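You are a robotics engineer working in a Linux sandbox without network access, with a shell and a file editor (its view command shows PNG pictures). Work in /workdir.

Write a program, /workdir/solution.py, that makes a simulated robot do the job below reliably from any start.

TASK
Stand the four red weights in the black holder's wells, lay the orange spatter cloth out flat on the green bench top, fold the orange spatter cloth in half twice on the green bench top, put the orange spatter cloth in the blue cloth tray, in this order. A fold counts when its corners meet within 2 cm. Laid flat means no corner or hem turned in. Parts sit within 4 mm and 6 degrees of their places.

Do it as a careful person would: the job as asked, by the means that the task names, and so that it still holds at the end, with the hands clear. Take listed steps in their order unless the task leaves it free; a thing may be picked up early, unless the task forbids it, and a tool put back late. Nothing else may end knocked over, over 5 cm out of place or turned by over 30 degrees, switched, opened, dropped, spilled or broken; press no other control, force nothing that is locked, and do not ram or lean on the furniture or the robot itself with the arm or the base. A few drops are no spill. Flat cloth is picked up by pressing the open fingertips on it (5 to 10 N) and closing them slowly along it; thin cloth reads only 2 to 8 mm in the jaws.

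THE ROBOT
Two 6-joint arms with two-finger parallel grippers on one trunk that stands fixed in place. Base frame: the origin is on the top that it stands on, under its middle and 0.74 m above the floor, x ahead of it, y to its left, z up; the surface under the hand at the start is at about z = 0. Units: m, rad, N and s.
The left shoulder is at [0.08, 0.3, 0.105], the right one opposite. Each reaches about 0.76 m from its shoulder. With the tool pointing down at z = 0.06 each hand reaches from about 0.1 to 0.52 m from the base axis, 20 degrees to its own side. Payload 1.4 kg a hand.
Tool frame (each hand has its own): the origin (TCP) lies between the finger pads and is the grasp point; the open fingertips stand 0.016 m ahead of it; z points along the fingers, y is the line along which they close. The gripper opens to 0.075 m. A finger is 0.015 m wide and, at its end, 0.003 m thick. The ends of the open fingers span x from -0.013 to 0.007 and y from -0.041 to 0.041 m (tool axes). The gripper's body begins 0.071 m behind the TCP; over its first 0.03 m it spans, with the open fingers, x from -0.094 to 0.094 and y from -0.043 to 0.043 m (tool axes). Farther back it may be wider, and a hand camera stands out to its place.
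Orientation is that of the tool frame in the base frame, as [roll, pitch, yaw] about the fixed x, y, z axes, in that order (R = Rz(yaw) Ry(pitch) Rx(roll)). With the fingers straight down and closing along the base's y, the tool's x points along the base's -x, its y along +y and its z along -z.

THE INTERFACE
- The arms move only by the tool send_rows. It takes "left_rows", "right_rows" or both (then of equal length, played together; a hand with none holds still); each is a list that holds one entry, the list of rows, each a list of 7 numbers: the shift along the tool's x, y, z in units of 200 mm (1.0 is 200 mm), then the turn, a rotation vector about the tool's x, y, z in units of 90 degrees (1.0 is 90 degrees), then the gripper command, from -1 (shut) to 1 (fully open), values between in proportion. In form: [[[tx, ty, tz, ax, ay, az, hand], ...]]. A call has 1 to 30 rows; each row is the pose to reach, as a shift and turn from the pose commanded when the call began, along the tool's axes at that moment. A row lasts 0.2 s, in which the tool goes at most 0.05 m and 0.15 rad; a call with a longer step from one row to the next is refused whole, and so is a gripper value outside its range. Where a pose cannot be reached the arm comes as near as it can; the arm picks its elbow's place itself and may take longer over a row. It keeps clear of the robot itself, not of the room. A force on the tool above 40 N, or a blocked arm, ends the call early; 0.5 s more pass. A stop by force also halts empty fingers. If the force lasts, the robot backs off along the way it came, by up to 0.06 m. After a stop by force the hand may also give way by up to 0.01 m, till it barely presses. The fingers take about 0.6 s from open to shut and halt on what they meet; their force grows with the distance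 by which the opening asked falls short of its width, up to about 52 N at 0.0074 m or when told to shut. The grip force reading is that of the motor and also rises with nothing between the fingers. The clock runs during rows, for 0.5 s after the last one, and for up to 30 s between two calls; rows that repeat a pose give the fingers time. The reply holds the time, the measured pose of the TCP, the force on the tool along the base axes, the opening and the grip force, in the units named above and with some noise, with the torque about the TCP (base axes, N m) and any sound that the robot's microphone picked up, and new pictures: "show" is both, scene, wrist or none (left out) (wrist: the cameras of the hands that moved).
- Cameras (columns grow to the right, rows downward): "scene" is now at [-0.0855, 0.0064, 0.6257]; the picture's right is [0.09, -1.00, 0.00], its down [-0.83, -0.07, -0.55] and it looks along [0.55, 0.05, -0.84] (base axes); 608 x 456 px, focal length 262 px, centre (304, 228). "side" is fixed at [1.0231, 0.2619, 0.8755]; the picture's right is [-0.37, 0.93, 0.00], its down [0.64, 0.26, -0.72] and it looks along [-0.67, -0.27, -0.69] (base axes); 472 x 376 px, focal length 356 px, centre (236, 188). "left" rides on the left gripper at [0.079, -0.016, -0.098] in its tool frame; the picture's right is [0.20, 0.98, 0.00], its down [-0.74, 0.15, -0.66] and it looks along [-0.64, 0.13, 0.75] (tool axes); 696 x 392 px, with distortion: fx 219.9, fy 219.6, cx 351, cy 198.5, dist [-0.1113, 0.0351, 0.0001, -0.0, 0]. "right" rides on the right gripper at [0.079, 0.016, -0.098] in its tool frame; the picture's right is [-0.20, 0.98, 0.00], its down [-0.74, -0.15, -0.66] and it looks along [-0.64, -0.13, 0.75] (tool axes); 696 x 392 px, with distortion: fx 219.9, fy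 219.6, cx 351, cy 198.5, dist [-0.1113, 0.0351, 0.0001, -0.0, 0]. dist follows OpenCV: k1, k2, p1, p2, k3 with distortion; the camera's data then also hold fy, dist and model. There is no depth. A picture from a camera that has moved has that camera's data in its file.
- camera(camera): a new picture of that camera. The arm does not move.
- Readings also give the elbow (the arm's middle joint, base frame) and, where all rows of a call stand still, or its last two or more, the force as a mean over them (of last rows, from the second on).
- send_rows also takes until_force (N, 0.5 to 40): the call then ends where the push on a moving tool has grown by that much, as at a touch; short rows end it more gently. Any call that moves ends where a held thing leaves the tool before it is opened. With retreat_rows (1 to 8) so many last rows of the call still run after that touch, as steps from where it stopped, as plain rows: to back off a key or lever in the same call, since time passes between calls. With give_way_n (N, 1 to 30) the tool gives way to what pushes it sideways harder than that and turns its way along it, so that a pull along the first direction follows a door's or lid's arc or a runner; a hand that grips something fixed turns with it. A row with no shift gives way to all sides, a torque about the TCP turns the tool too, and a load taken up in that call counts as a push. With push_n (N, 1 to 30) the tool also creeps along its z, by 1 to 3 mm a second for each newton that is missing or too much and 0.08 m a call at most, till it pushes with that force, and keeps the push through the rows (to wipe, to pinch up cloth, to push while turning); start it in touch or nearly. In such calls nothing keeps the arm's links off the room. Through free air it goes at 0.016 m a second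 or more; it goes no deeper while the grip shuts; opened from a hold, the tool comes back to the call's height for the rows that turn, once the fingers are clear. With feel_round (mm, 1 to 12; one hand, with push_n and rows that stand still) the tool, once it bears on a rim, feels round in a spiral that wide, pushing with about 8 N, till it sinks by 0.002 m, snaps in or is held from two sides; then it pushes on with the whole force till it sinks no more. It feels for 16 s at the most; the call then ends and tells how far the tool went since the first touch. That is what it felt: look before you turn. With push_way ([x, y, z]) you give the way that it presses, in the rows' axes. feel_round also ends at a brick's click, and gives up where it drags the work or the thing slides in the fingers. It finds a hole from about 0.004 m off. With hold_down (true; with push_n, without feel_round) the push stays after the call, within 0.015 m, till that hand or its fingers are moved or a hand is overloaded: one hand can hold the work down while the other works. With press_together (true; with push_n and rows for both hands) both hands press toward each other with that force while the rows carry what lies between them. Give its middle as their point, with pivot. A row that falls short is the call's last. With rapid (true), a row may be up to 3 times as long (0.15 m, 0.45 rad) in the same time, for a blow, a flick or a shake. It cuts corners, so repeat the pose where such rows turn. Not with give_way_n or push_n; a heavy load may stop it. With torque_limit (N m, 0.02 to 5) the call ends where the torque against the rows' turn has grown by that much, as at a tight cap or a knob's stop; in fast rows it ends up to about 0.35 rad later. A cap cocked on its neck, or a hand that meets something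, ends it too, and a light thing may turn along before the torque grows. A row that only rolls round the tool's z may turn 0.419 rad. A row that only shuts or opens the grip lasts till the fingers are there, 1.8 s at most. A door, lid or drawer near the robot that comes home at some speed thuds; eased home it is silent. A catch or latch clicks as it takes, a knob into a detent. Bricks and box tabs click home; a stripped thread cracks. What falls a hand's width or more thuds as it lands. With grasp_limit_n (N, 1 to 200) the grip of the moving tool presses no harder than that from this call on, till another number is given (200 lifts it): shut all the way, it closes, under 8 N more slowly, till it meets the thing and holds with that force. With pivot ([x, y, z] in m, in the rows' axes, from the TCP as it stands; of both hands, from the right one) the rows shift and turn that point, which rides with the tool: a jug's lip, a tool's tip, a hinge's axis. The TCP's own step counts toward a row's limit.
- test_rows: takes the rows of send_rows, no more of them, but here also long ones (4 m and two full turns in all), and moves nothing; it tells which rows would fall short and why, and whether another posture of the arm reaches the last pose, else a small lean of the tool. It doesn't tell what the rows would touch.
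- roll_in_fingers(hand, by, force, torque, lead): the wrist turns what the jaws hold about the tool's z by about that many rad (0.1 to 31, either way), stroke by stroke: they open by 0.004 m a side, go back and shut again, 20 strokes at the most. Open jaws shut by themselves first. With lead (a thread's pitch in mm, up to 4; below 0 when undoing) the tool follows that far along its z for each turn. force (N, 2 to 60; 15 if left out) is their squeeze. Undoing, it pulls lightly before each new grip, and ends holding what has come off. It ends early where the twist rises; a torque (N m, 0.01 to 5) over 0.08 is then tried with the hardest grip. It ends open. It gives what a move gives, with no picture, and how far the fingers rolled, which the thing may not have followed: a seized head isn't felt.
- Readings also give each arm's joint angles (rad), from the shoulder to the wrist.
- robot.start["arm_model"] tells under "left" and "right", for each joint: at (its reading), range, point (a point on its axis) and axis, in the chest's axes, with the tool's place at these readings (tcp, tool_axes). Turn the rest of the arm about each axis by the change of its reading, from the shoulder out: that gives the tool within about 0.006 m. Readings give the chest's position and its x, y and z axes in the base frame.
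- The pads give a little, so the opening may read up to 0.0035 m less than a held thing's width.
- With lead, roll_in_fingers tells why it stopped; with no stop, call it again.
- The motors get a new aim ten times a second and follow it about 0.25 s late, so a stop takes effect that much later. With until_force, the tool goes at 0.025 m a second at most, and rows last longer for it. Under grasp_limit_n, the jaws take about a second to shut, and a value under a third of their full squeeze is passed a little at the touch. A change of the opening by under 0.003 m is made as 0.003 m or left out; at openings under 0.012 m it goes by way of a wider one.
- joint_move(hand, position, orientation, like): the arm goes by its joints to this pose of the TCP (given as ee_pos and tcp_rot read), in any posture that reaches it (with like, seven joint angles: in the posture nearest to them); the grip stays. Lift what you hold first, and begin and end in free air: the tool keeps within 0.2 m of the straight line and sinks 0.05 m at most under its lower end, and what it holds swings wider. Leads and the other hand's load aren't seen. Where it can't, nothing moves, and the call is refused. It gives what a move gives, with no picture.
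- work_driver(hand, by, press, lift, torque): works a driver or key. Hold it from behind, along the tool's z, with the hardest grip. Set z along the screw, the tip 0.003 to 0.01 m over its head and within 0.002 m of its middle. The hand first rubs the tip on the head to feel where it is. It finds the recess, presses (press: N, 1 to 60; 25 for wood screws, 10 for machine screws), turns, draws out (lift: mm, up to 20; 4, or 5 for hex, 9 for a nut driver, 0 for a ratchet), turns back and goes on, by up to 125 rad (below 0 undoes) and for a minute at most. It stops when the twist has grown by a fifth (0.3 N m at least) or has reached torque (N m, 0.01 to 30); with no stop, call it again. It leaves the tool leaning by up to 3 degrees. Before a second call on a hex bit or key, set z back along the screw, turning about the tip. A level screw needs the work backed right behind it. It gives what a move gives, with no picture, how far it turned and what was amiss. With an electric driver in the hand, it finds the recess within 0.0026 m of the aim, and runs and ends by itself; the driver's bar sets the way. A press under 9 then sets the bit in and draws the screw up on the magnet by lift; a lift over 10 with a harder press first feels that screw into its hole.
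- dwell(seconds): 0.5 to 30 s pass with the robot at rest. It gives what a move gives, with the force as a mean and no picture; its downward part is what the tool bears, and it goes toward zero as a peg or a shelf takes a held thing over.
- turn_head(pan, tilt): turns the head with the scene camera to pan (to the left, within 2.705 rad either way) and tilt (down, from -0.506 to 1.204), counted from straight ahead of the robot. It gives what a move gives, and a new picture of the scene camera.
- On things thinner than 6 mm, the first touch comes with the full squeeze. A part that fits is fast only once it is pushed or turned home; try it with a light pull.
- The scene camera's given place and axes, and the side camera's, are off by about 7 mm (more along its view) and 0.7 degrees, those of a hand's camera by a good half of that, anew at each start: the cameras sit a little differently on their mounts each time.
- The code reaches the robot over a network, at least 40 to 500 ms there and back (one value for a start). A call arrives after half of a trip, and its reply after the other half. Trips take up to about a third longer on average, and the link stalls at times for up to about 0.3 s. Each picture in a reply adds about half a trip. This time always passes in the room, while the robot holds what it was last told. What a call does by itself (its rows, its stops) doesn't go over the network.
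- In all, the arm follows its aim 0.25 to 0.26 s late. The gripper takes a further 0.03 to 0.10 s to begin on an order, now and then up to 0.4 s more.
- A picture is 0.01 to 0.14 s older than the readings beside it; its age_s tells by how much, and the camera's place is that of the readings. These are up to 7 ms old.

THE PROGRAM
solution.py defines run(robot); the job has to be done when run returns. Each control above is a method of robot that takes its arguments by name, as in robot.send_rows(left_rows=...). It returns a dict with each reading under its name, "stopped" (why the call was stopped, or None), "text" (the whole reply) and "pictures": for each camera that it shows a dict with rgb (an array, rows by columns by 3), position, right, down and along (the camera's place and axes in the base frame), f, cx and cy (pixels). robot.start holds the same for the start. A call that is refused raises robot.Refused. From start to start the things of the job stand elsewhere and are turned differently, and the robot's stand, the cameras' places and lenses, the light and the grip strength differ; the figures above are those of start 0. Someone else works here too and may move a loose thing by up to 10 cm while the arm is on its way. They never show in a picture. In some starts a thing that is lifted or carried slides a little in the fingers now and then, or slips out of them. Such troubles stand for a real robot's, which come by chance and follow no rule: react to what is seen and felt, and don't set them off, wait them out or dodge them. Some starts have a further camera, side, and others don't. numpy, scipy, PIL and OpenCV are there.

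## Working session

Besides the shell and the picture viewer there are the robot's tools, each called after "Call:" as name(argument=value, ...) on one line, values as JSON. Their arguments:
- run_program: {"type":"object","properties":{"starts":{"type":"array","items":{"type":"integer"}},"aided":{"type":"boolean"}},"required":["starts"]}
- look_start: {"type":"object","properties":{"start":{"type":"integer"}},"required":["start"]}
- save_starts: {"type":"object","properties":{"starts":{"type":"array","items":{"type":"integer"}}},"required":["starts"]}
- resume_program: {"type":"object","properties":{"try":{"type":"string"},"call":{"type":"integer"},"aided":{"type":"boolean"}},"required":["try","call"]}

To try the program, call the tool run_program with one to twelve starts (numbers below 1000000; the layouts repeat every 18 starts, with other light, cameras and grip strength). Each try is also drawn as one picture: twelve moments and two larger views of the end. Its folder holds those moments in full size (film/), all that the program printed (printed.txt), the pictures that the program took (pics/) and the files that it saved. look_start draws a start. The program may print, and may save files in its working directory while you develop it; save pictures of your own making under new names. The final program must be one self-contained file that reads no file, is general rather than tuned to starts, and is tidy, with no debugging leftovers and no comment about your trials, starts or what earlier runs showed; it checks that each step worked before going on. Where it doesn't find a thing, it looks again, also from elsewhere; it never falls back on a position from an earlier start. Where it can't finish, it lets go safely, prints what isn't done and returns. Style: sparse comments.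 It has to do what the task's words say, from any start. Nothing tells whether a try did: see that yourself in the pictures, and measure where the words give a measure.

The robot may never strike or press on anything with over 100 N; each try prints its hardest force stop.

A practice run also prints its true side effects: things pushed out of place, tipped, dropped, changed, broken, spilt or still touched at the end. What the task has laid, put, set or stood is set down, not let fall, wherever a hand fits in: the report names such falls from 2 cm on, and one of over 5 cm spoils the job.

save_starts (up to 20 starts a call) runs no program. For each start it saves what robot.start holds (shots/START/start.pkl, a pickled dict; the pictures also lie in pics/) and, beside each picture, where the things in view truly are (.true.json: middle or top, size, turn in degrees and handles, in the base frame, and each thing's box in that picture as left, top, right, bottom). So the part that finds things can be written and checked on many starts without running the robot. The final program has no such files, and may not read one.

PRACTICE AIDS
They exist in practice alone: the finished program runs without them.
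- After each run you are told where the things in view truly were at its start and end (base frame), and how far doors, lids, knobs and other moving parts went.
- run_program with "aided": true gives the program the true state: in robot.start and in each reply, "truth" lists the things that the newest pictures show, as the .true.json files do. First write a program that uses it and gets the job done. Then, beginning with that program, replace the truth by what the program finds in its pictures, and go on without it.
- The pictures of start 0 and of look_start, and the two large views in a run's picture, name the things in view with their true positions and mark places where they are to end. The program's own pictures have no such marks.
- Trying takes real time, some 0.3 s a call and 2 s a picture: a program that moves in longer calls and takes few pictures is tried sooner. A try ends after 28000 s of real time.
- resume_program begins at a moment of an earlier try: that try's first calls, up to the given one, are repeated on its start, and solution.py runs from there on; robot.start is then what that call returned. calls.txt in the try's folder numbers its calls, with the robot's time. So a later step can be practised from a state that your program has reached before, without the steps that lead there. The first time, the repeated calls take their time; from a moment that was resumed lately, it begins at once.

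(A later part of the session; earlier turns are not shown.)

```bash
cd /workdir; cat src/3_setup.py; cat dev/e_all.py dev/trace.py dev/build.sh dev/resume.py dev/ed.py dev/lay.py
```

```text
# ---------------------------------------------------------------- calibration and survey

FINGERTIPS = np.array([[.0065, -.0395, TIP], [.0065, .0395, TIP]])


class Bench:
    """Where the holder and the tray stand, and the calibration that rests on them."""

    def __init__(self, rig):
        self.rig = rig
        self.view = self.holder = self.tray = self.edge = self.holder_arm = self.tray_arm = None

    def calibrate(self):
        rig = self.rig
        for arm in rig.arms:
            p = arm.pose[0]
            rig.anchor(arm, at(p, .14), tool(arm.heading(p), .2))
        for heading, tilt in ((1.45, 1.), (1.1, .9), (1.7, 1.1)):
            rig.park(*rig.arms, heading=heading)
            view = View(rig.call('turn_head', pan=0., tilt=tilt)['pictures']['scene'])
            if self.calibrate_scene(view) and self.calibrate_lenses() and self.calibrate_arms():
                return
        raise Unfinished('the holder and the tray could not be measured')

    def calibrate_scene(self, view):
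        rough = find_box(view, HOLDER), find_box(view, TRAY)
        if rough[0] is None or rough[1] is None:
            return False

        def sights(x):
            seen = view.corrected(x[:6])
            boxes = [(HOLDER, x[6:9]), (TRAY, x[9:])] + [(PLATE, at(arm.base - .001, 0)) for arm in self.rig.arms]
            return [(seen, box_outline(box, pose, view.place)) for box, pose in boxes]

        spread = np.r_[[.012] * 3, .007, .007, .012, [.03, .03, .1] * 2]
        x, counts = fit_outlines(sights, np.r_[np.zeros(6), rough[0], rough[1]], spread, (8, 4, 2))
        self.rig.scene_error, self.holder, self.tray = x[:6], x[6:9], x[9:]
        self.view = view.corrected(x[:6])
        self.holder_arm, self.tray_arm = sorted(self.rig.arms, key=lambda arm: norm(arm.base - self.holder[:2]))
        self.edge = self.far_edge(self.view)
        return min(counts[:2]) >= 25

    @staticmethod
    def far_edge(view):
        chart = Chart(view, 0., .002, (.3, -.25), (.85, .25))
        green = cv2.morphologyEx((chart['green'] > .5).astype(np.uint8), cv2.MORPH_OPEN, np.ones((7, 7)))
        return chart.low[0] + chart.cell * np.percentile((green * np.arange(green.shape[1])).max(1), 60)

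    def plain_views(self, arm):
        """Poses in which both fingertips stand out against the bench or the tray, the best first."""
        chart = Chart(self.view)
        headings, reaches = (x.ravel() for x in np.meshgrid(np.arange(-1.3, .55, .1) * -arm.side, np.arange(.2, .37, .02)))
        out = towards(headings).T
        spots = arm.base + reaches[:, None] * out
        room = np.min([sum(chart.room(chart[colour] > .5, spots + .03 * out + side * across(out))
                           for colour in ('green', 'blue')) for side in (-.06, .06)], 0)
        return [(at(spots[k], .075), tool(headings[k])) for k in np.argsort(-room)]

    def calibrate_lenses(self):
        rig = self.rig
        waiting = {arm: self.plain_views(arm) for arm in rig.arms}
        for k in (0, 4, 12):
            rig.move({arm: rig.route(arm, *poses[k]) for arm, poses in waiting.items()}, look=True)
            waiting = {arm: poses for arm, poses in waiting.items() if not self.calibrate_lens(arm, rig.views[arm])}
            if not waiting:
                return True
        return False

    @staticmethod
    def calibrate_lens(arm, view):
        tips = view.hand[0] + FINGERTIPS @ view.hand[1].T
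        pixels = [find_fingertip(view, expected) for expected in view.project(tips)]
        if pixels[0] is None or pixels[1] is None:
            return False
        fit = least_squares(lambda x: np.r_[(view.project(tips - x) - pixels).ravel(), 80 * x], np.zeros(3))
        if np.abs(fit.fun).max() > 2.5:
            return False
        arm.lens_place = arm.lens_place + view.hand[1].T @ fit.x
        return True

    def calibrate_arms(self):
        rig = self.rig
        targets = {self.tray_arm: (TRAY, self.tray), self.holder_arm: (HOLDER, self.holder)}
        views = {arm: [] for arm in rig.arms}
        for back, aside, z, lean, swivel in ((.04, -.03, .12, .1, .7), (.03, 0, .1, 0., 0.), (.01, 0, .1, .45, 0.),
                                             (.04, .08, .12, .1, -.8)):
            plans = {}
            for arm, (_, pose) in targets.items():
                out = unit(pose[:2] - arm.base)
                reach = np.clip(norm(pose[:2] - arm.base) - back, .19, .33)
                p = at(arm.base + reach * out - arm.side * aside * across(out), z)
                R = tool(arm.heading(p), lean, -arm.side * swivel)
                plans[arm] = [Step(p, R)] if views[arm] else rig.route(arm, p, R)
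            rig.move(plans, look=True, rest=2)
            for arm in rig.arms:
                views[arm].append(rig.views[arm])
        return all([self.calibrate_joints(arm, views[arm], *targets[arm]) for arm in rig.arms])

    @staticmethod
    def calibrate_joints(arm, views, box, pose):
        eyes = []
        for view in views:
            view.mount(arm)
            eyes.append(view.place)

        def sights(x):
            for view, eye in zip(views, eyes):
                view.mount(arm, x[:9])
                yield view, box_outline(box, x[9:], eye)

        spread = np.r_[.012, .01, .01, .06, .04, .04, [.004] * 3, .0012, .0012, .004]
        x, counts = fit_outlines(sights, np.r_[np.zeros(9), pose], spread, (14, 8, 4, 2), search=40)
        if sorted(counts)[1] < 18:
            return False
        arm.error = x[:9]
        return True

    def survey(self):
        """A scene picture, in which the holder and the tray are found anew if they have moved."""
        view = self.view = self.rig.look()
        self.holder, self.tray = (self.follow(view, box, pose) for box, pose in self.boxes)
        return view

    @staticmethod
    def follow(view, box, pose):
        def fit(guess):
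            return fit_outlines(lambda x: [(view, box_outline(box, x, view.place))], guess, np.array([.01, .01, .05]), (4, 2))

        x, count = fit(pose)
        if count[0] >= 40:
            return x if norm(x[:2] - pose[:2]) > .003 else pose
        rough = find_box(view, box)
        if rough is not None:
            x, again = fit(rough)
            if again[0] > max(25, count[0] + 10):
                return x
        return pose

    @property
    def wells(self):
        return wells_of(self.holder)

    @property
    def boxes(self):
        return (HOLDER, self.holder), (TRAY, self.tray)

    @property
    def obstacles(self):
        return [(self.holder, HOLDER.top[0], .052), (self.tray, TRAY.top[0], TRAY.height)]

    def room(self, points):
        return min(outside(pose, size, points).min() for pose, size, _ in self.obstacles)

    def lane(self, margin):
        """The range of y between the holder and the tray, less a margin on each side as far as there is room."""
        spans = sorted(square(pose, pose[2], size)[:, 1].tolist() for pose, size, _ in self.obstacles)
        low, high = max(spans[0]), min(spans[1])
        return min(low + margin, (low + high) / 2), max(high - margin, (low + high) / 2)
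trace(Weights, 'fetch', 'seat', 'check', 'set_aside', 'search', 'straighten', 'pull_out')
trace(Cloth, 'set_down', 'shift', 'slide', 'spread', 'hem_corners', 'take_tip', 'take', 'take_far_end', 'take_apex', 'lay_out', 'fold_once', 'strip_place', 'fold_again', 'lay_fold', 'stow', 'draw_back', 'line_up')
trace(Hands, 'stretch', 'let_go')
_sinit = Stopped.__init__
def _si(self, *a): _sinit(self, *a); dbg('!! Stopped', *a)
Stopped.__init__ = _si
def _found(self, r):
    tag('find f%d' % self.folds)
    _LOG[-1]['extra'] = dict(edge=self.bench.edge, folds=self.folds, holder=self.bench.holder, tray=self.bench.tray)
    c, o = tcloth()
    if c is not None:
        d = norm(c[:, None] - c)
        dbg('   TRUE', np.round(c, 3).tolist(), o, 'gaps', np.round(np.sort(d[np.triu_indices(4, 1)]) * 1000).astype(int))
after(Cloth, 'find', _found)
after(Sheet, '__init__', lambda s, r, v, p: dbg('   SHEET c', s.centre, 'yaw %.2f' % s.yaw, 'd', s.depths, 'w', s.widths, 'flaw %.4f' % s.flaw, 'area %.3f' % (p.area / CLOTH_SIDE ** 2)))
after(Hands, 'stretch', lambda s, r, *a: snap(s.rig, 'stretch %.3f' % r))
after(Hands, 'hover', lambda s, r, *a: tag('hover'))
def _pinched(self, arms):
    dbg('   held', [(a.name, round(a.width, 4)) for a in arms])
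before(Hands, 'confirm', _pinched)
def _grips(self, grips, *a, **k):
    c, o = tcloth()
    for arm, (p, R) in grips.items():
        dbg('   PINCH', arm.name, p, 'facing', self.facing.get(arm), 'head %.2f' % bearing(-R[:, 0]), 'z', R[:, 2], '' if c is None else np.round(norm(c[:, :2] - p), 3))
before(Hands, 'pinch', _grips)
_lk = Rig.look
def _look(self, arm=None):
    import sys
    r = _lk(self, arm); n = sys._getframe(1).f_code.co_name
    if n != 'survey':
        tag(n); c, o = tcloth()
        if c is not None: dbg('   true', n, np.round(c, 3).tolist())
    return r
Rig.look = _look
after(Bench, 'calibrate', lambda b, r: dbg('CAL holder', b.holder, 'tray', b.tray, 'edge', b.edge, [(a.name, np.round(np.degrees(a.error[:6]), 1).tolist()) for a in b.rig.arms]))
after(Weights, 'stand_all', lambda w, r: dbg('WEIGHTS', [np.round(t['centre'], 4).tolist() for t in truth('weight')], w.bench.wells.round(4).tolist()))
_n = [0]
def _limit(self, *a):
    _n[0] += 1
    if _n[0] > LIMIT or _T['t'] > TMAX: raise Unfinished('debug limit')
before(Cloth, 'advance', _limit)
LIMIT = 24; TMAX = 620
after(Cloth, 'lay_out', lambda *a: 0)
_nh = Cloth.near_hem
def _near(patch, y):
    h = _nh(patch, y); dbg('   hem', np.round(h * 1000).astype(int), 'area %.2f' % (patch.area / CLOTH_SIDE ** 2)); return h
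Cloth.near_hem = staticmethod(_near)
_dr = Sheet.drift
def _drift(self, view, boxes):
    try: alt = _dr(self, view, [])
    except Stopped: alt = None
    r = _dr(self, view, boxes); dbg('   DRIFT', r, 'cloth only', alt, 'hand', view.hand[0]); return r
Sheet.drift = _drift
after(Sheet, 'turned_in', lambda s, r, v, k: dbg('   TURNED', k, round(1000 * r)))
def _caller(names):
    import sys
    f = sys._getframe()
    while f:
        if f.f_code.co_name in names: return f.f_code.co_name
        f = f.f_back
def _touched(self, r, grips, *a):
    for arm, (p, R) in grips.items():
        q, Q = arm.pose; dbg('   PRESSED', arm.name, 'miss', np.round(1000 * (p - (q + self.toe(Q))[:2]), 1), 'aim shift', np.round(1000 * (r[arm][0] - p), 1))
    if _caller(('fold_once', 'fold_again')): snap(self.rig, 'pressed')
after(Hands, 'press_on', _touched)
def _pinch_done(self, r, *a, **k):
    if _caller(('fold_once', 'fold_again', 'stow')): snap(self.rig, 'pinched')
after(Hands, 'pinch', _pinch_done)
before(Cloth, 'lay_fold', lambda s, *a: snap(s.rig, 'hanging'))
def _resumed_run(robot):
    rig, bench = resumed(robot); cloth = Cloth(rig, bench); cloth.folds = _STATE['extra'].get('folds', 0)
    for a in rig.arms: a.adrift = False
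    global TMAX; TMAX += _T['t']
    cloth.put_away(); print('Done.')
run = guarded(_resumed_run if '_STATE' in globals() else run)
def trace(cls, *names):
    def fmt(x):
        if isinstance(x, View): return 'view'
        if isinstance(x, Arm): return x.name
        if isinstance(x, (list, tuple)): return '[' + ' '.join(fmt(y) for y in x[:6]) + ']'
        if isinstance(x, np.ndarray): return str(x) if x.size <= 12 else 'arr%s' % (x.shape,)
        if isinstance(x, float): return '%.4g' % x
        return '.' if isinstance(x, (Sheet, Patch, dict)) else str(x)[:60]
    for name in names:
        def make(f, name):
            def g(self, *a, **k):
                dbg('>', name, fmt(a), k or '')
                r = f(self, *a, **k)
                if r is not None: dbg('<', name, fmt(r))
                return r
            return g
        setattr(cls, name, make(getattr(cls, name), name))
_f = fit_outlines
def fit_outlines(*a, **k):
    x, c = _f(*a, **k); dbg('  fit', x, c); return x, c
_rec = Rig.rise
def _recover(self, *a, **k):
    import sys; dbg('RECOVER', sys.exc_info()[1]); return _rec(self, *a, **k)
Rig.rise = _recover
#!/bin/bash
cd /workdir; cat src/*.py > dev/sol.py
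if [ -n "$1" ]; then cat src/*.py dev/debug.py "$@" > solution.py; else cat src/*.py > solution.py; fi
python3 -m py_compile solution.py && date
"""usage: resume.py TRY CALL files...   builds solution.py with the state after that call embedded"""
import sys, pickle, base64, zlib, subprocess, numpy as np
d, n = '/workdir/runs/' + sys.argv[1], int(sys.argv[2])
L = pickle.load(open(d + '/log.pkl', 'rb'))
e = [e for e in L['log'] if e['n'] == n][0]
def plain(x):
    if isinstance(x, dict): return {k: plain(v) for k, v in x.items() if k not in ('rgb', 'text')}
    if isinstance(x, (list, tuple)): return [plain(v) for v in x]
    if isinstance(x, np.ndarray): return x.tolist()
    if isinstance(x, np.generic): return x.item()
    return x
# the aim is updated after the call returns: take the state logged at the beginning of the next call if there is one
nxt = [x for x in L['log'] if x['n'] == n + 1]
arms = e.get('after') or (nxt[0]['arms'] if nxt and nxt[0]['name'] == 'camera' else e['arms'])
assert e['name'] == 'camera' or 'after' in e or (nxt and nxt[0]['name'] == 'camera'), 'resume at a camera call'
st = plain(dict(start=L['start'], arms=arms, scene_error=e['scene_error'], holder=L['holder'], tray=L['tray'], n=n, extra=e.get('extra', {})))
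open('/workdir/dev/_state.py', 'w').write('\n_STATE = ' + repr(st) + '''
_START = _STATE['start']
def resumed(robot):
    class R: start = _START
    rig = Rig(R); rig.robot = robot
    for a in rig.arms:
        for k, v in _STATE['arms'][a.name].items():
            setattr(a, k, tuple(np.array(x) for x in v) if k == 'aim' else np.array(v) if isinstance(v, list) else v)
    rig.scene_error = np.array(_STATE['scene_error']); _T['n'] = _STATE['n']
    b = Bench(rig); b.holder, b.tray = np.array(_STATE['holder']), np.array(_STATE['tray'])
    b.holder_arm, b.tray_arm = sorted(rig.arms, key=lambda arm: norm(arm.base - b.holder[:2]))
    b.view = rig.look(); b.edge = _STATE['extra'].get('edge') or b.far_edge(b.view)
    for a in rig.arms: a.obstacles = b.obstacles
    return rig, b
''')
subprocess.run(['/workdir/dev/build.sh', 'dev/_state.py'] + sys.argv[3:])
def edit(p, *pairs):
    p='/workdir/'+p; s=open(p).read()
    for a,b in pairs:
        assert s.count(a)==1,(p,a,s.count(a)); s=s.replace(a,b)
    open(p,'w').write(s)
def between(p, a, b, new):
    p='/workdir/'+p; s=open(p).read(); i=s.index(a); j=s.index(b,i) if b else len(s)
    open(p,'w').write(s[:i]+new+s[j:])
import json,glob,numpy as np
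LAY=[]
for s in range(18):
    T={}
    for f in glob.glob(f'/workdir/shots/{s}/pics/*.true.json'):
        for t in json.load(open(f))['things']: T[t['name']]=t
    tr=T['cloth tray']; b=[t for n,t in T.items() if 'bench' in n][0]
    LAY.append(dict(tray=np.r_[tr['top'][:2],np.radians(tr['yaw'])],holder=np.r_[np.add(b['top'][:2],[.075,-.36]),0],far=b['top'][0]+.36))
if __name__=='__main__':
    import cv2
    ims=[]
    for s,l in enumerate(LAY):
        im=np.full((260,420,3),255,np.uint8); P=lambda p:(int(240-p[1]*330),int(225-p[0]*330))
        def box(c,h,col):
            R=np.array([[np.cos(c[2]),-np.sin(c[2])],[np.sin(c[2]),np.cos(c[2])]]); K=c[:2]+np.array([[1,1],[1,-1],[-1,-1],[-1,1]])*h@R.T
            cv2.polylines(im,[np.array([P(k) for k in K])],True,col,1); return K
        K=box(l['tray'],.14,(255,0,0)); H=box(l['holder'],.072,(0,0,0)); lo,hi=H[:,1].max(),K[:,1].min()
        box(np.array([l['far']-.225,(lo+hi)/2,0]),.205,(0,128,255)); cv2.line(im,P([l['far'],.7]),P([l['far'],-.5]),(0,150,0))
        for y in(-.3,0,.3): cv2.circle(im,P([.06*(y!=0),y]),16,(99,99,99))
        cv2.putText(im,'%d lane %.2f..%.2f w%.2f mid %.2f'%(s,lo,hi,hi-lo,(lo+hi)/2),(4,14),0,.5,(0,0,0)); ims.append(im)
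    cv2.imwrite('/workdir/view/a.png',np.vstack([np.hstack((ims+[im*0]*2)[k:k+4]) for k in range(0,20,4)]))
```

```bash
cd /workdir/dev; cat sum.py; python3 sum.py '040*' | cut -c1-260; cat debug.py; python3 lay.py
```

```text
"""one line per cloth round"""
import sys,re,glob
for d in sorted(sum((glob.glob('/workdir/runs/'+a) for a in sys.argv[1:]),[]),key=lambda d:int(d.split('start')[-1])):
    out=[];cur=None
    for l in open(d+'/dbg.txt'):
        m=re.match(r'\[(\d+) (\d+)\]\s+(.*)',l)
        if not m: continue
        n,t,s=m.groups()
        if s.startswith('SHEET'):
            f=[float(x) for x in re.findall(r'-?\d*\.\d*',s)]
            cur=['%s/%ss'%(n,t),'d%d/%d w%d/%d f%d a%d'%(*[1000*x for x in f[3:8]],100*f[8])+tr]; out.append(cur)
        elif s.startswith('TRUE'):
            g=re.findall(r'\d+',s.split('gaps')[1]); tr=' (%s %s)'%(g[0],g[1]) if int(g[1])<100 else ''
            if int(g[3])<60: tr=' (%s..%s)'%(g[0],g[-1])
            if int(g[-1])<100: tr=' (max %s)'%g[-1]
        elif cur is None: continue
        elif s.startswith('> '):
            k=s.split()[1]
            if k in('take_tip','take_far_end','take_apex','lay_out','fold_once','fold_again','stow','draw_back','slide','line_up'): cur.append({'take_tip':'tip','take_far_end':'end','take_apex':'apex','lay_out':'LAY','fold_once':'F1','fold_again':'F2','draw_back':'back'}.get(k,k))
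        elif s.startswith('< hem_corners'): cur.append('hem')
        elif s.startswith('< stretch'): cur.append('%.2f'%float(s.split()[2]))
        elif s.startswith('hem'):
            h=[int(x) for x in re.findall(r'\d+',s.split(']')[0])]; cur.append('[%d-%d]'%(min(h),max(h)))
        elif s.startswith('!! Stopped'): cur.append('!'+s[11:75].replace('stopped in row','row').replace('the force on the tool passed its limit at 40 N','FORCE').split('(the r')[0]+'!')
    print('==',d[-11:])
    for o in out: print(' '.join(o))
== 40_start126
163/434s d119/117 w335/276 f39 a19 tip end 0.48 apex 0.36 LAY [274-360] [256-338]
216/576s d355/268 w394/339 f40 a63 back [262-338] slide
220/595s d410/387 w412/401 f60 a92 hem 0.37 LAY [286-290]
238/642s d305/302 w412/381 f28 a71 back [286-294] slide
242/662s d413/408 w416/399 f45 a96 hem 0.35 LAY [260-262]
258/704s d333/333 w408/412 f4 a81 back [260-262] slide
262/723s d414/415 w413/402 f5 a100 F1
281/772s d203/206 w434/413 f14 a51 (23 25) tip end 0.43 end 0.41 end 0.42 end 0.54 apex 0.35 LAY [356-1000] [334-1000] [304-572] !the cloth has not opened!
400/1098s d259/258 w119/189 f51 a22 (17 95)
== 40_start127
58/144s d135/149 w272/295 f63 a19 tip end 0.50 apex 0.36 LAY [294-332] [280-316]
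113/279s d318/263 w381/414 f55 a66 back [290-324] slide
117/297s d413/411 w414/402 f60 a97 hem 0.35 LAY [254-262]
133/337s d330/335 w407/409 f8 a81 back [258-264] slide
137/355s d415/412 w412/405 f5 a100 F1
156/400s d209/208 w418/420 f5 a51 (5 6) F2
178/456s d199/211 w211/204 f6 a25 (max 18) line_up
183/476s d215/205 w213/200 f8 a25 (max 18) line_up stow !the cloth is not in the fingers!
193/499s d209/199 w214/202 f12 a24 (max 18) line_up stow !the cloth is not in the fingers!
203/521s d209/192 w209/195 f8 a24 (max 17) line_up stow
215/550s d218/213 w228/218 f18 a26 (max 66) tip end !out of reach! 0.36 !left hand out of reach, approached as far as the arm can!
249/645s d167/156 w310/322 f72 a26 (67 88) tip end 0.44 end 0.50 apex !row 12 (right hand): the arm was blocked; the command! !right hand out of reach, approached as far as the arm can!
304/777s d223/202 w417/403 f116 a30 tip !the cloth is not in the fingers!
315/809s d225/202 w421/408 f114 a30 tip end 0.54 apex !row 1 (right hand): the force on the tool passed its ! 0.34 LAY !left hand out of reach, approached as far as the arm can!
369/956s d247/272 w285/326 f72 a38
== 40_start128
63/176s d261/271 w156/122 f30 a20 tip end 0.56 apex 0.38 LAY [264-300]
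114/314s d339/283 w396/413 f4 a75 back [270-304] slide
118/332s d417/411 w408/410 f5 a100 hem 0.36 LAY [260-272]
136/385s d337/323 w405/415 f5 a81 back [260-272] slide
140/403s d418/415 w408/410 f5 a101 F1
159/454s d200/209 w425/416 f10 a51 (10 17) F2
181/522s d214/200 w214/208 f13 a25 (max 35) line_up
186/544s d216/206 w214/205 f14 a25 (max 35) line_up stow !the cloth is not in the fingers!
197/570s d211/207 w217/205 f13 a25 (max 34) line_up stow
210/602s d215/174 w201/190 f32 a20 (max 33) tip end !row 4 (left hand): the held thing left the tool; the !
221/631s d201/172 w211/162 f17 a20 (max 33) tip end !out of reach! !right hand out of reach, approached as far as the arm can! !right hand out of reach, approached as far as the arm can! !right hand out of reach, approached as far as the arm can! !right hand o
266/779s d193/159 w164/179 f40 a14 (46 62) tip end !out of reach! 0.29 end !out of reach! 0.45 end 0.55 apex 0.38 LAY [276-318] [268-308]
363/1047s d338/267 w404/393 f10 a73
== 40_start129
54/152s d142/136 w277/310 f45 a20 tip end 0.57 apex 0.37 LAY [210-278] [184-244]
106/308s d372/274 w404/415 f7 a79 back [190-246] slide
110/327s d418/411 w410/405 f5 a100 slide !out of reach!
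112/331s d418/411 w410/404 f5 a100 hem 0.35 LAY [212-218]
130/386s d333/325 w406/415 f5 a81 back [212-218] slide
134/405s d417/413 w411/408 f5 a101 F1
153/463s d212/204 w415/418 f5 a50 (2 17) F2
175/530s d225/200 w246/206 f26 a26 (max 60) tip end 0.48 apex !right hand out of reach, approached as far as the arm can! !right hand out of reach, approached as far as the arm can! !right hand out of reach, approached as far as the arm can! !right hand out of
238/716s d201/238 w120/152 f20 a17 (15 82) tip end !out of reach! 0.32 end 0.39 end 0.44 end 0.56 apex 0.39 LAY [338-1000] [330-1000] !the cloth has not opened!
361/1089s d260/167 w138/155 f38 a16 (29 48)
== 40_start131
55/146s d331/253 w130/175 f79 a19 tip end 0.49 apex 0.40 LAY [282-394] [270-350]
110/294s d326/250 w360/337 f13 a58 back [286-354] slide
114/314s d415/395 w400/361 f20 a89 hem 0.36 LAY [264-292]
132/361s d339/291 w390/410 f6 a76 back [266-296] slide
136/381s d416/409 w406/409 f5 a99 slide
140/399s d408/414 w406/403 f6 a98 F1
159/449s d207/208 w417/419 f5 a51 (4 6) F2
180/509s d208/204 w212/202 f5 a25 (max 18) line_up
185/530s d212/208 w219/197 f7 a25 (max 16) tip end 0.45 end 0.55 apex 0.36 LAY [258-354] [250-302]
257/728s d357/289 w351/358 f35 a68 back [250-298] slide
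261/748s d413/399 w363/407 f62 a88 tip end 0.55 apex 0.33 LAY [326-1000] [304-1000] [290-556] !the cloth has not opened!
318/930s d296/245 w122/144 f54 a16 (30 41)
== 40_start132
63/173s d139/173 w252/285 f34 a19 tip end !out of reach! 0.52 apex 0.34 LAY [288-354] [260-324]
117/325s d238/341 w408/388 f26 a69 back [272-334] slide !out of reach!
119/327s d238/341 w408/388 f26 a69 back [272-334] slide !out of reach!
121/329s d237/341 w408/388 f26 a69 hem 0.39 LAY [362-418] [344-396] [342-376] !the cloth has not opened!
149/416s d313/328 w239/226 f75 a32 tip end 0.44 end !the cloth is not in the fingers! 0.43 end 0.43 end !the cloth is not in the fingers! 0.52 apex 0.36 LAY [302-314] [282-294]
287/790s d283/313 w407/408 f12 a73 back [284-302] slide !out of reach!
289/792s d283/313 w407/408 f12 a73 back [284-302] slide !out of reach!
291/795s d283/313 w407/408 f12 a73 hem !row 2 (right hand): the arm was blocked; the commande! 0.36 LAY [372-386] [362-384] [346-382] !the cloth has not opened!
320/891s d312/263 w207/189 f42 a27 (72 94)
== 40_start135
131/373s d200/146 w266/291 f59 a23 tip end 0.54 apex 0.37 LAY [316-1000] [290-1000] [270-1000] !the cloth has not opened!
195/552s d292/256 w185/195 f94 a19 tip end 0.56 apex 0.31 LAY [288-328] [262-306]
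248/691s d337/296 w326/345 f12 a64 back [262-298] slide
252/709s d411/414 w413/345 f12 a91 hem 0.38 LAY [266-280]
271/758s d301/337 w410/410 f6 a79 back [266-288] slide
275/776s d415/416 w411/409 f6 a102 hem 0.36 LAY [254-258]
293/826s d334/335 w407/414 f6 a83 back [254-258] slide
297/844s d417/417 w412/408 f6 a102 F1
315/891s d210/211 w421/412 f7 a52 (10 28)
== 40_start136
== 40_start137
67/198s d150/152 w254/310 f37 a20 tip end 0.55 apex !right hand out of reach, approached as far as the arm can! !right hand out of reach, approached as far as the arm can! !right hand out of reach, approached as far as the arm can! !right hand out of reach, ap
131/390s d305/285 w392/364 f37 a66 back [242-278] slide !out of reach!
133/393s d305/285 w392/364 f36 a66 back [242-278] slide !out of reach!
135/396s d305/285 w392/364 f37 a66 hem 0.37 LAY [270-280] [246-278]
157/462s d292/245 w367/412 f53 a61 back [248-274] slide !out of reach!
159/465s d292/245 w367/412 f54 a61 back [248-274] slide !out of reach!
161/468s d292/245 w367/412 f57 a61 hem 0.36 LAY [332-372] [322-356] [336-350] !the cloth has not opened! !left hand out of reach, approached as far as the arm can!
192/572s d170/204 w142/181 f37 a19 tip end 0.50 apex 0.34 LAY [212-264] [196-236]
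245/738s d355/302 w339/307 f4 a63 back [196-240] slide !out of reach!
247/741s d355/302 w338/307 f4 a63 back [198-240] slide !out of reach!
249/744s d355/302 w339/307 f4 a63 tip end 0.56 apex 0.34 LAY [230-262] [204-230]
302/904s d335/350 w399/392 f19 a79
== 40_start139
171/500s d291/259 w141/172 f79 a18 tip end 0.55 apex 0.36 LAY [356-1000] [330-568] [286-546] !the cloth has not opened!
236/698s d200/208 w238/211 f65 a19 tip end 0.57 apex 0.35 LAY [374-1000] [344-1000] [322-572] !the cloth has not opened!
298/880s d213/233 w258/302 f78 a24
== 40_start140
53/128s d123/130 w240/282 f48 a18 tip end 0.51 apex 0.38 LAY [276-280]
104/257s d319/314 w394/411 f4 a76 back [278-282] slide
108/276s d416/414 w409/409 f6 a100 F1
127/323s d209/209 w416/419 f4 a51 (6 10) F2
149/385s d208/217 w222/203 f19 a26 (max 40) tip end !out of reach! !right hand out of reach, approached as far as the arm can! !right hand out of reach, approached as far as the arm can! !right hand out of reach, approached as far as the arm can! !right hand o
255/664s d286/281 w174/178 f88 a20 tip end 0.56 apex 0.36 LAY [258-274]
304/786s d336/315 w386/412 f9 a78 back [262-276] slide
308/805s d418/409 w407/404 f6 a100 hem 0.37 LAY [272-282]
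328/857s d308/319 w409/413 f6 a77 back [276-282] slide
332/876s d415/411 w413/408 f5 a101
== 40_start143
62/144s d287/302 w141/147 f53 a20 tip end !left hand out of reach, approached as far as the arm can!
77/186s d252/322 w122/164 f39 a21 tip end 0.37 end 0.51 apex 0.34 LAY [374-1000] [348-1000] [328-576] !the cloth has not opened!
156/383s d230/197 w170/127 f26 a18 (21 42) tip end 0.57 apex 0.34 LAY [366-1000] [342-572] !the cloth has not opened!
214/536s d320/234 w154/168 f55 a21 (54 89) tip end 0.32 end 0.55 apex 0.35 LAY [252-278]
285/705s d350/307 w378/421 f10 a79 back [250-278] slide
289/722s d415/401 w405/406 f8 a98 F1
308/765s d212/211 w420/415 f5 a51 (9 17) F2
330/819s d209/207 w212/198 f4 a25 (max 23) line_up
335/840s d209/210 w215/197 f6 a25 (max 23) line_up stow
347/870s d213/212 w208/169 f19 a21 (max 26)


# ================================================================ development only
import pickle as _pk, time as _tm, traceback as _tb
_LOG = []; _OUT = open('dbg.txt', 'w'); _T = {'t': 0., 'truth': None, 'n': 0}
np.set_printoptions(suppress=True, linewidth=200, precision=4)
def dbg(*a):
    print('[%d %.0f]' % (_T['n'], _T['t']), *a, file=_OUT, flush=True)
def truth(word):
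    return [t for t in (_T['truth'] or []) if word in t['name']]
def tcloth():
    t = truth('spatter')
    return (np.array(t[0]['own_corners']), t[0]['lies_open']) if t else (None, None)
_call = Rig.call
def _logged(self, name, **kw):
    r = _call(self, name, **kw)
    _T['n'] += 1; _T['t'] = r.get('t', _T['t'])
    if r.get('truth'): _T['truth'] = r['truth']
    st = {a.name: dict(q=a.q, goal_q=a.goal_q, error=a.error, lens_place=a.lens_place, lens_turn=a.lens_turn, way=a.way, aim=a.aim, jaw=a.jaw, press=a.press) for a in self.arms}
    _LOG.append(dict(n=_T['n'], name=name, kw={k: v for k, v in kw.items() if not k.endswith('_rows')}, reply=r, arms=st, scene_error=self.scene_error, wall=_tm.time()))
    if r.get('stopped'): dbg('STOPPED', r['stopped'])
    for k in r:
        if 'out of reach' in k: dbg('REACH', k[:5], r[k])
    txt = r.get('text', '')
    for line in txt.split('\n'):
        if name not in ('camera', 'test_rows') and not line.startswith(('t:', 'left', 'right', 'chest', 'head', 'stopped')): dbg('TEXT', line)
    return r
Rig.call = _logged
def save_log(robot):
    _pk.dump(dict(start=robot.start, log=_LOG), open('log.pkl', 'wb'))
def guarded(f):
    def g(robot):
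        _T['truth'] = robot.start.get('truth'); t0 = _tm.time()
        try:
            f(robot)
        except Exception:
            dbg(_tb.format_exc()); print(_tb.format_exc()[-400:])
        finally:
            dbg('real', round(_tm.time() - t0)); save_log(robot)
    return g
_BENCH = []
_binit = Bench.__init__
def _bi(self, rig): _binit(self, rig); _BENCH.append(self)
Bench.__init__ = _bi
_save = save_log
def save_log(robot):
    b = _BENCH[-1] if _BENCH else None
    extra = dict(holder=b.holder, tray=b.tray) if b else {}
    _pk.dump(dict(start=globals().get('_START', robot.start), log=_LOG, **extra), open('log.pkl', 'wb'))

_play = Rig.play
def _played(self, tracks, *a):
    try: _play(self, tracks, *a)
    finally:
        _LOG[-1]['after'] = {a.name: dict(q=a.q, goal_q=a.goal_q, error=a.error, lens_place=a.lens_place, lens_turn=a.lens_turn, way=a.way, aim=a.aim, jaw=a.jaw, press=a.press) for a in self.arms}
    for a in tracks:
        if norm(a.pose[0] - a.goal[0]) > .014: dbg('SHORT', a.name, 'goal', a.goal[0], 'is', a.pose[0])
Rig.play = _played
def tag(t):
    _LOG[-1]['tag'] = '%d %s' % (_T['n'], t)
def snap(rig, t, cams=('scene',)):
    if not globals().get('SNAP', True): return
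    views = rig.views
    for cam in cams:
        if cam == 'side' and 'side' not in globals().get('_START', rig.robot.start)['pictures']: continue
        rig.call('camera', camera=cam); tag(t)
    rig.views = views
    c, o = tcloth()
    if c is not None: dbg('   true', t, np.round(c, 3).tolist(), o)
def after(cls, name, f):
    g = getattr(cls, name)
    def h(self, *a, **k):
        r = g(self, *a, **k); f(self, r, *a, **k); return r
    setattr(cls, name, h)
def before(cls, name, f):
    g = getattr(cls, name)
    def h(self, *a, **k):
        f(self, *a, **k); return g(self, *a, **k)
    setattr(cls, name, h)
```

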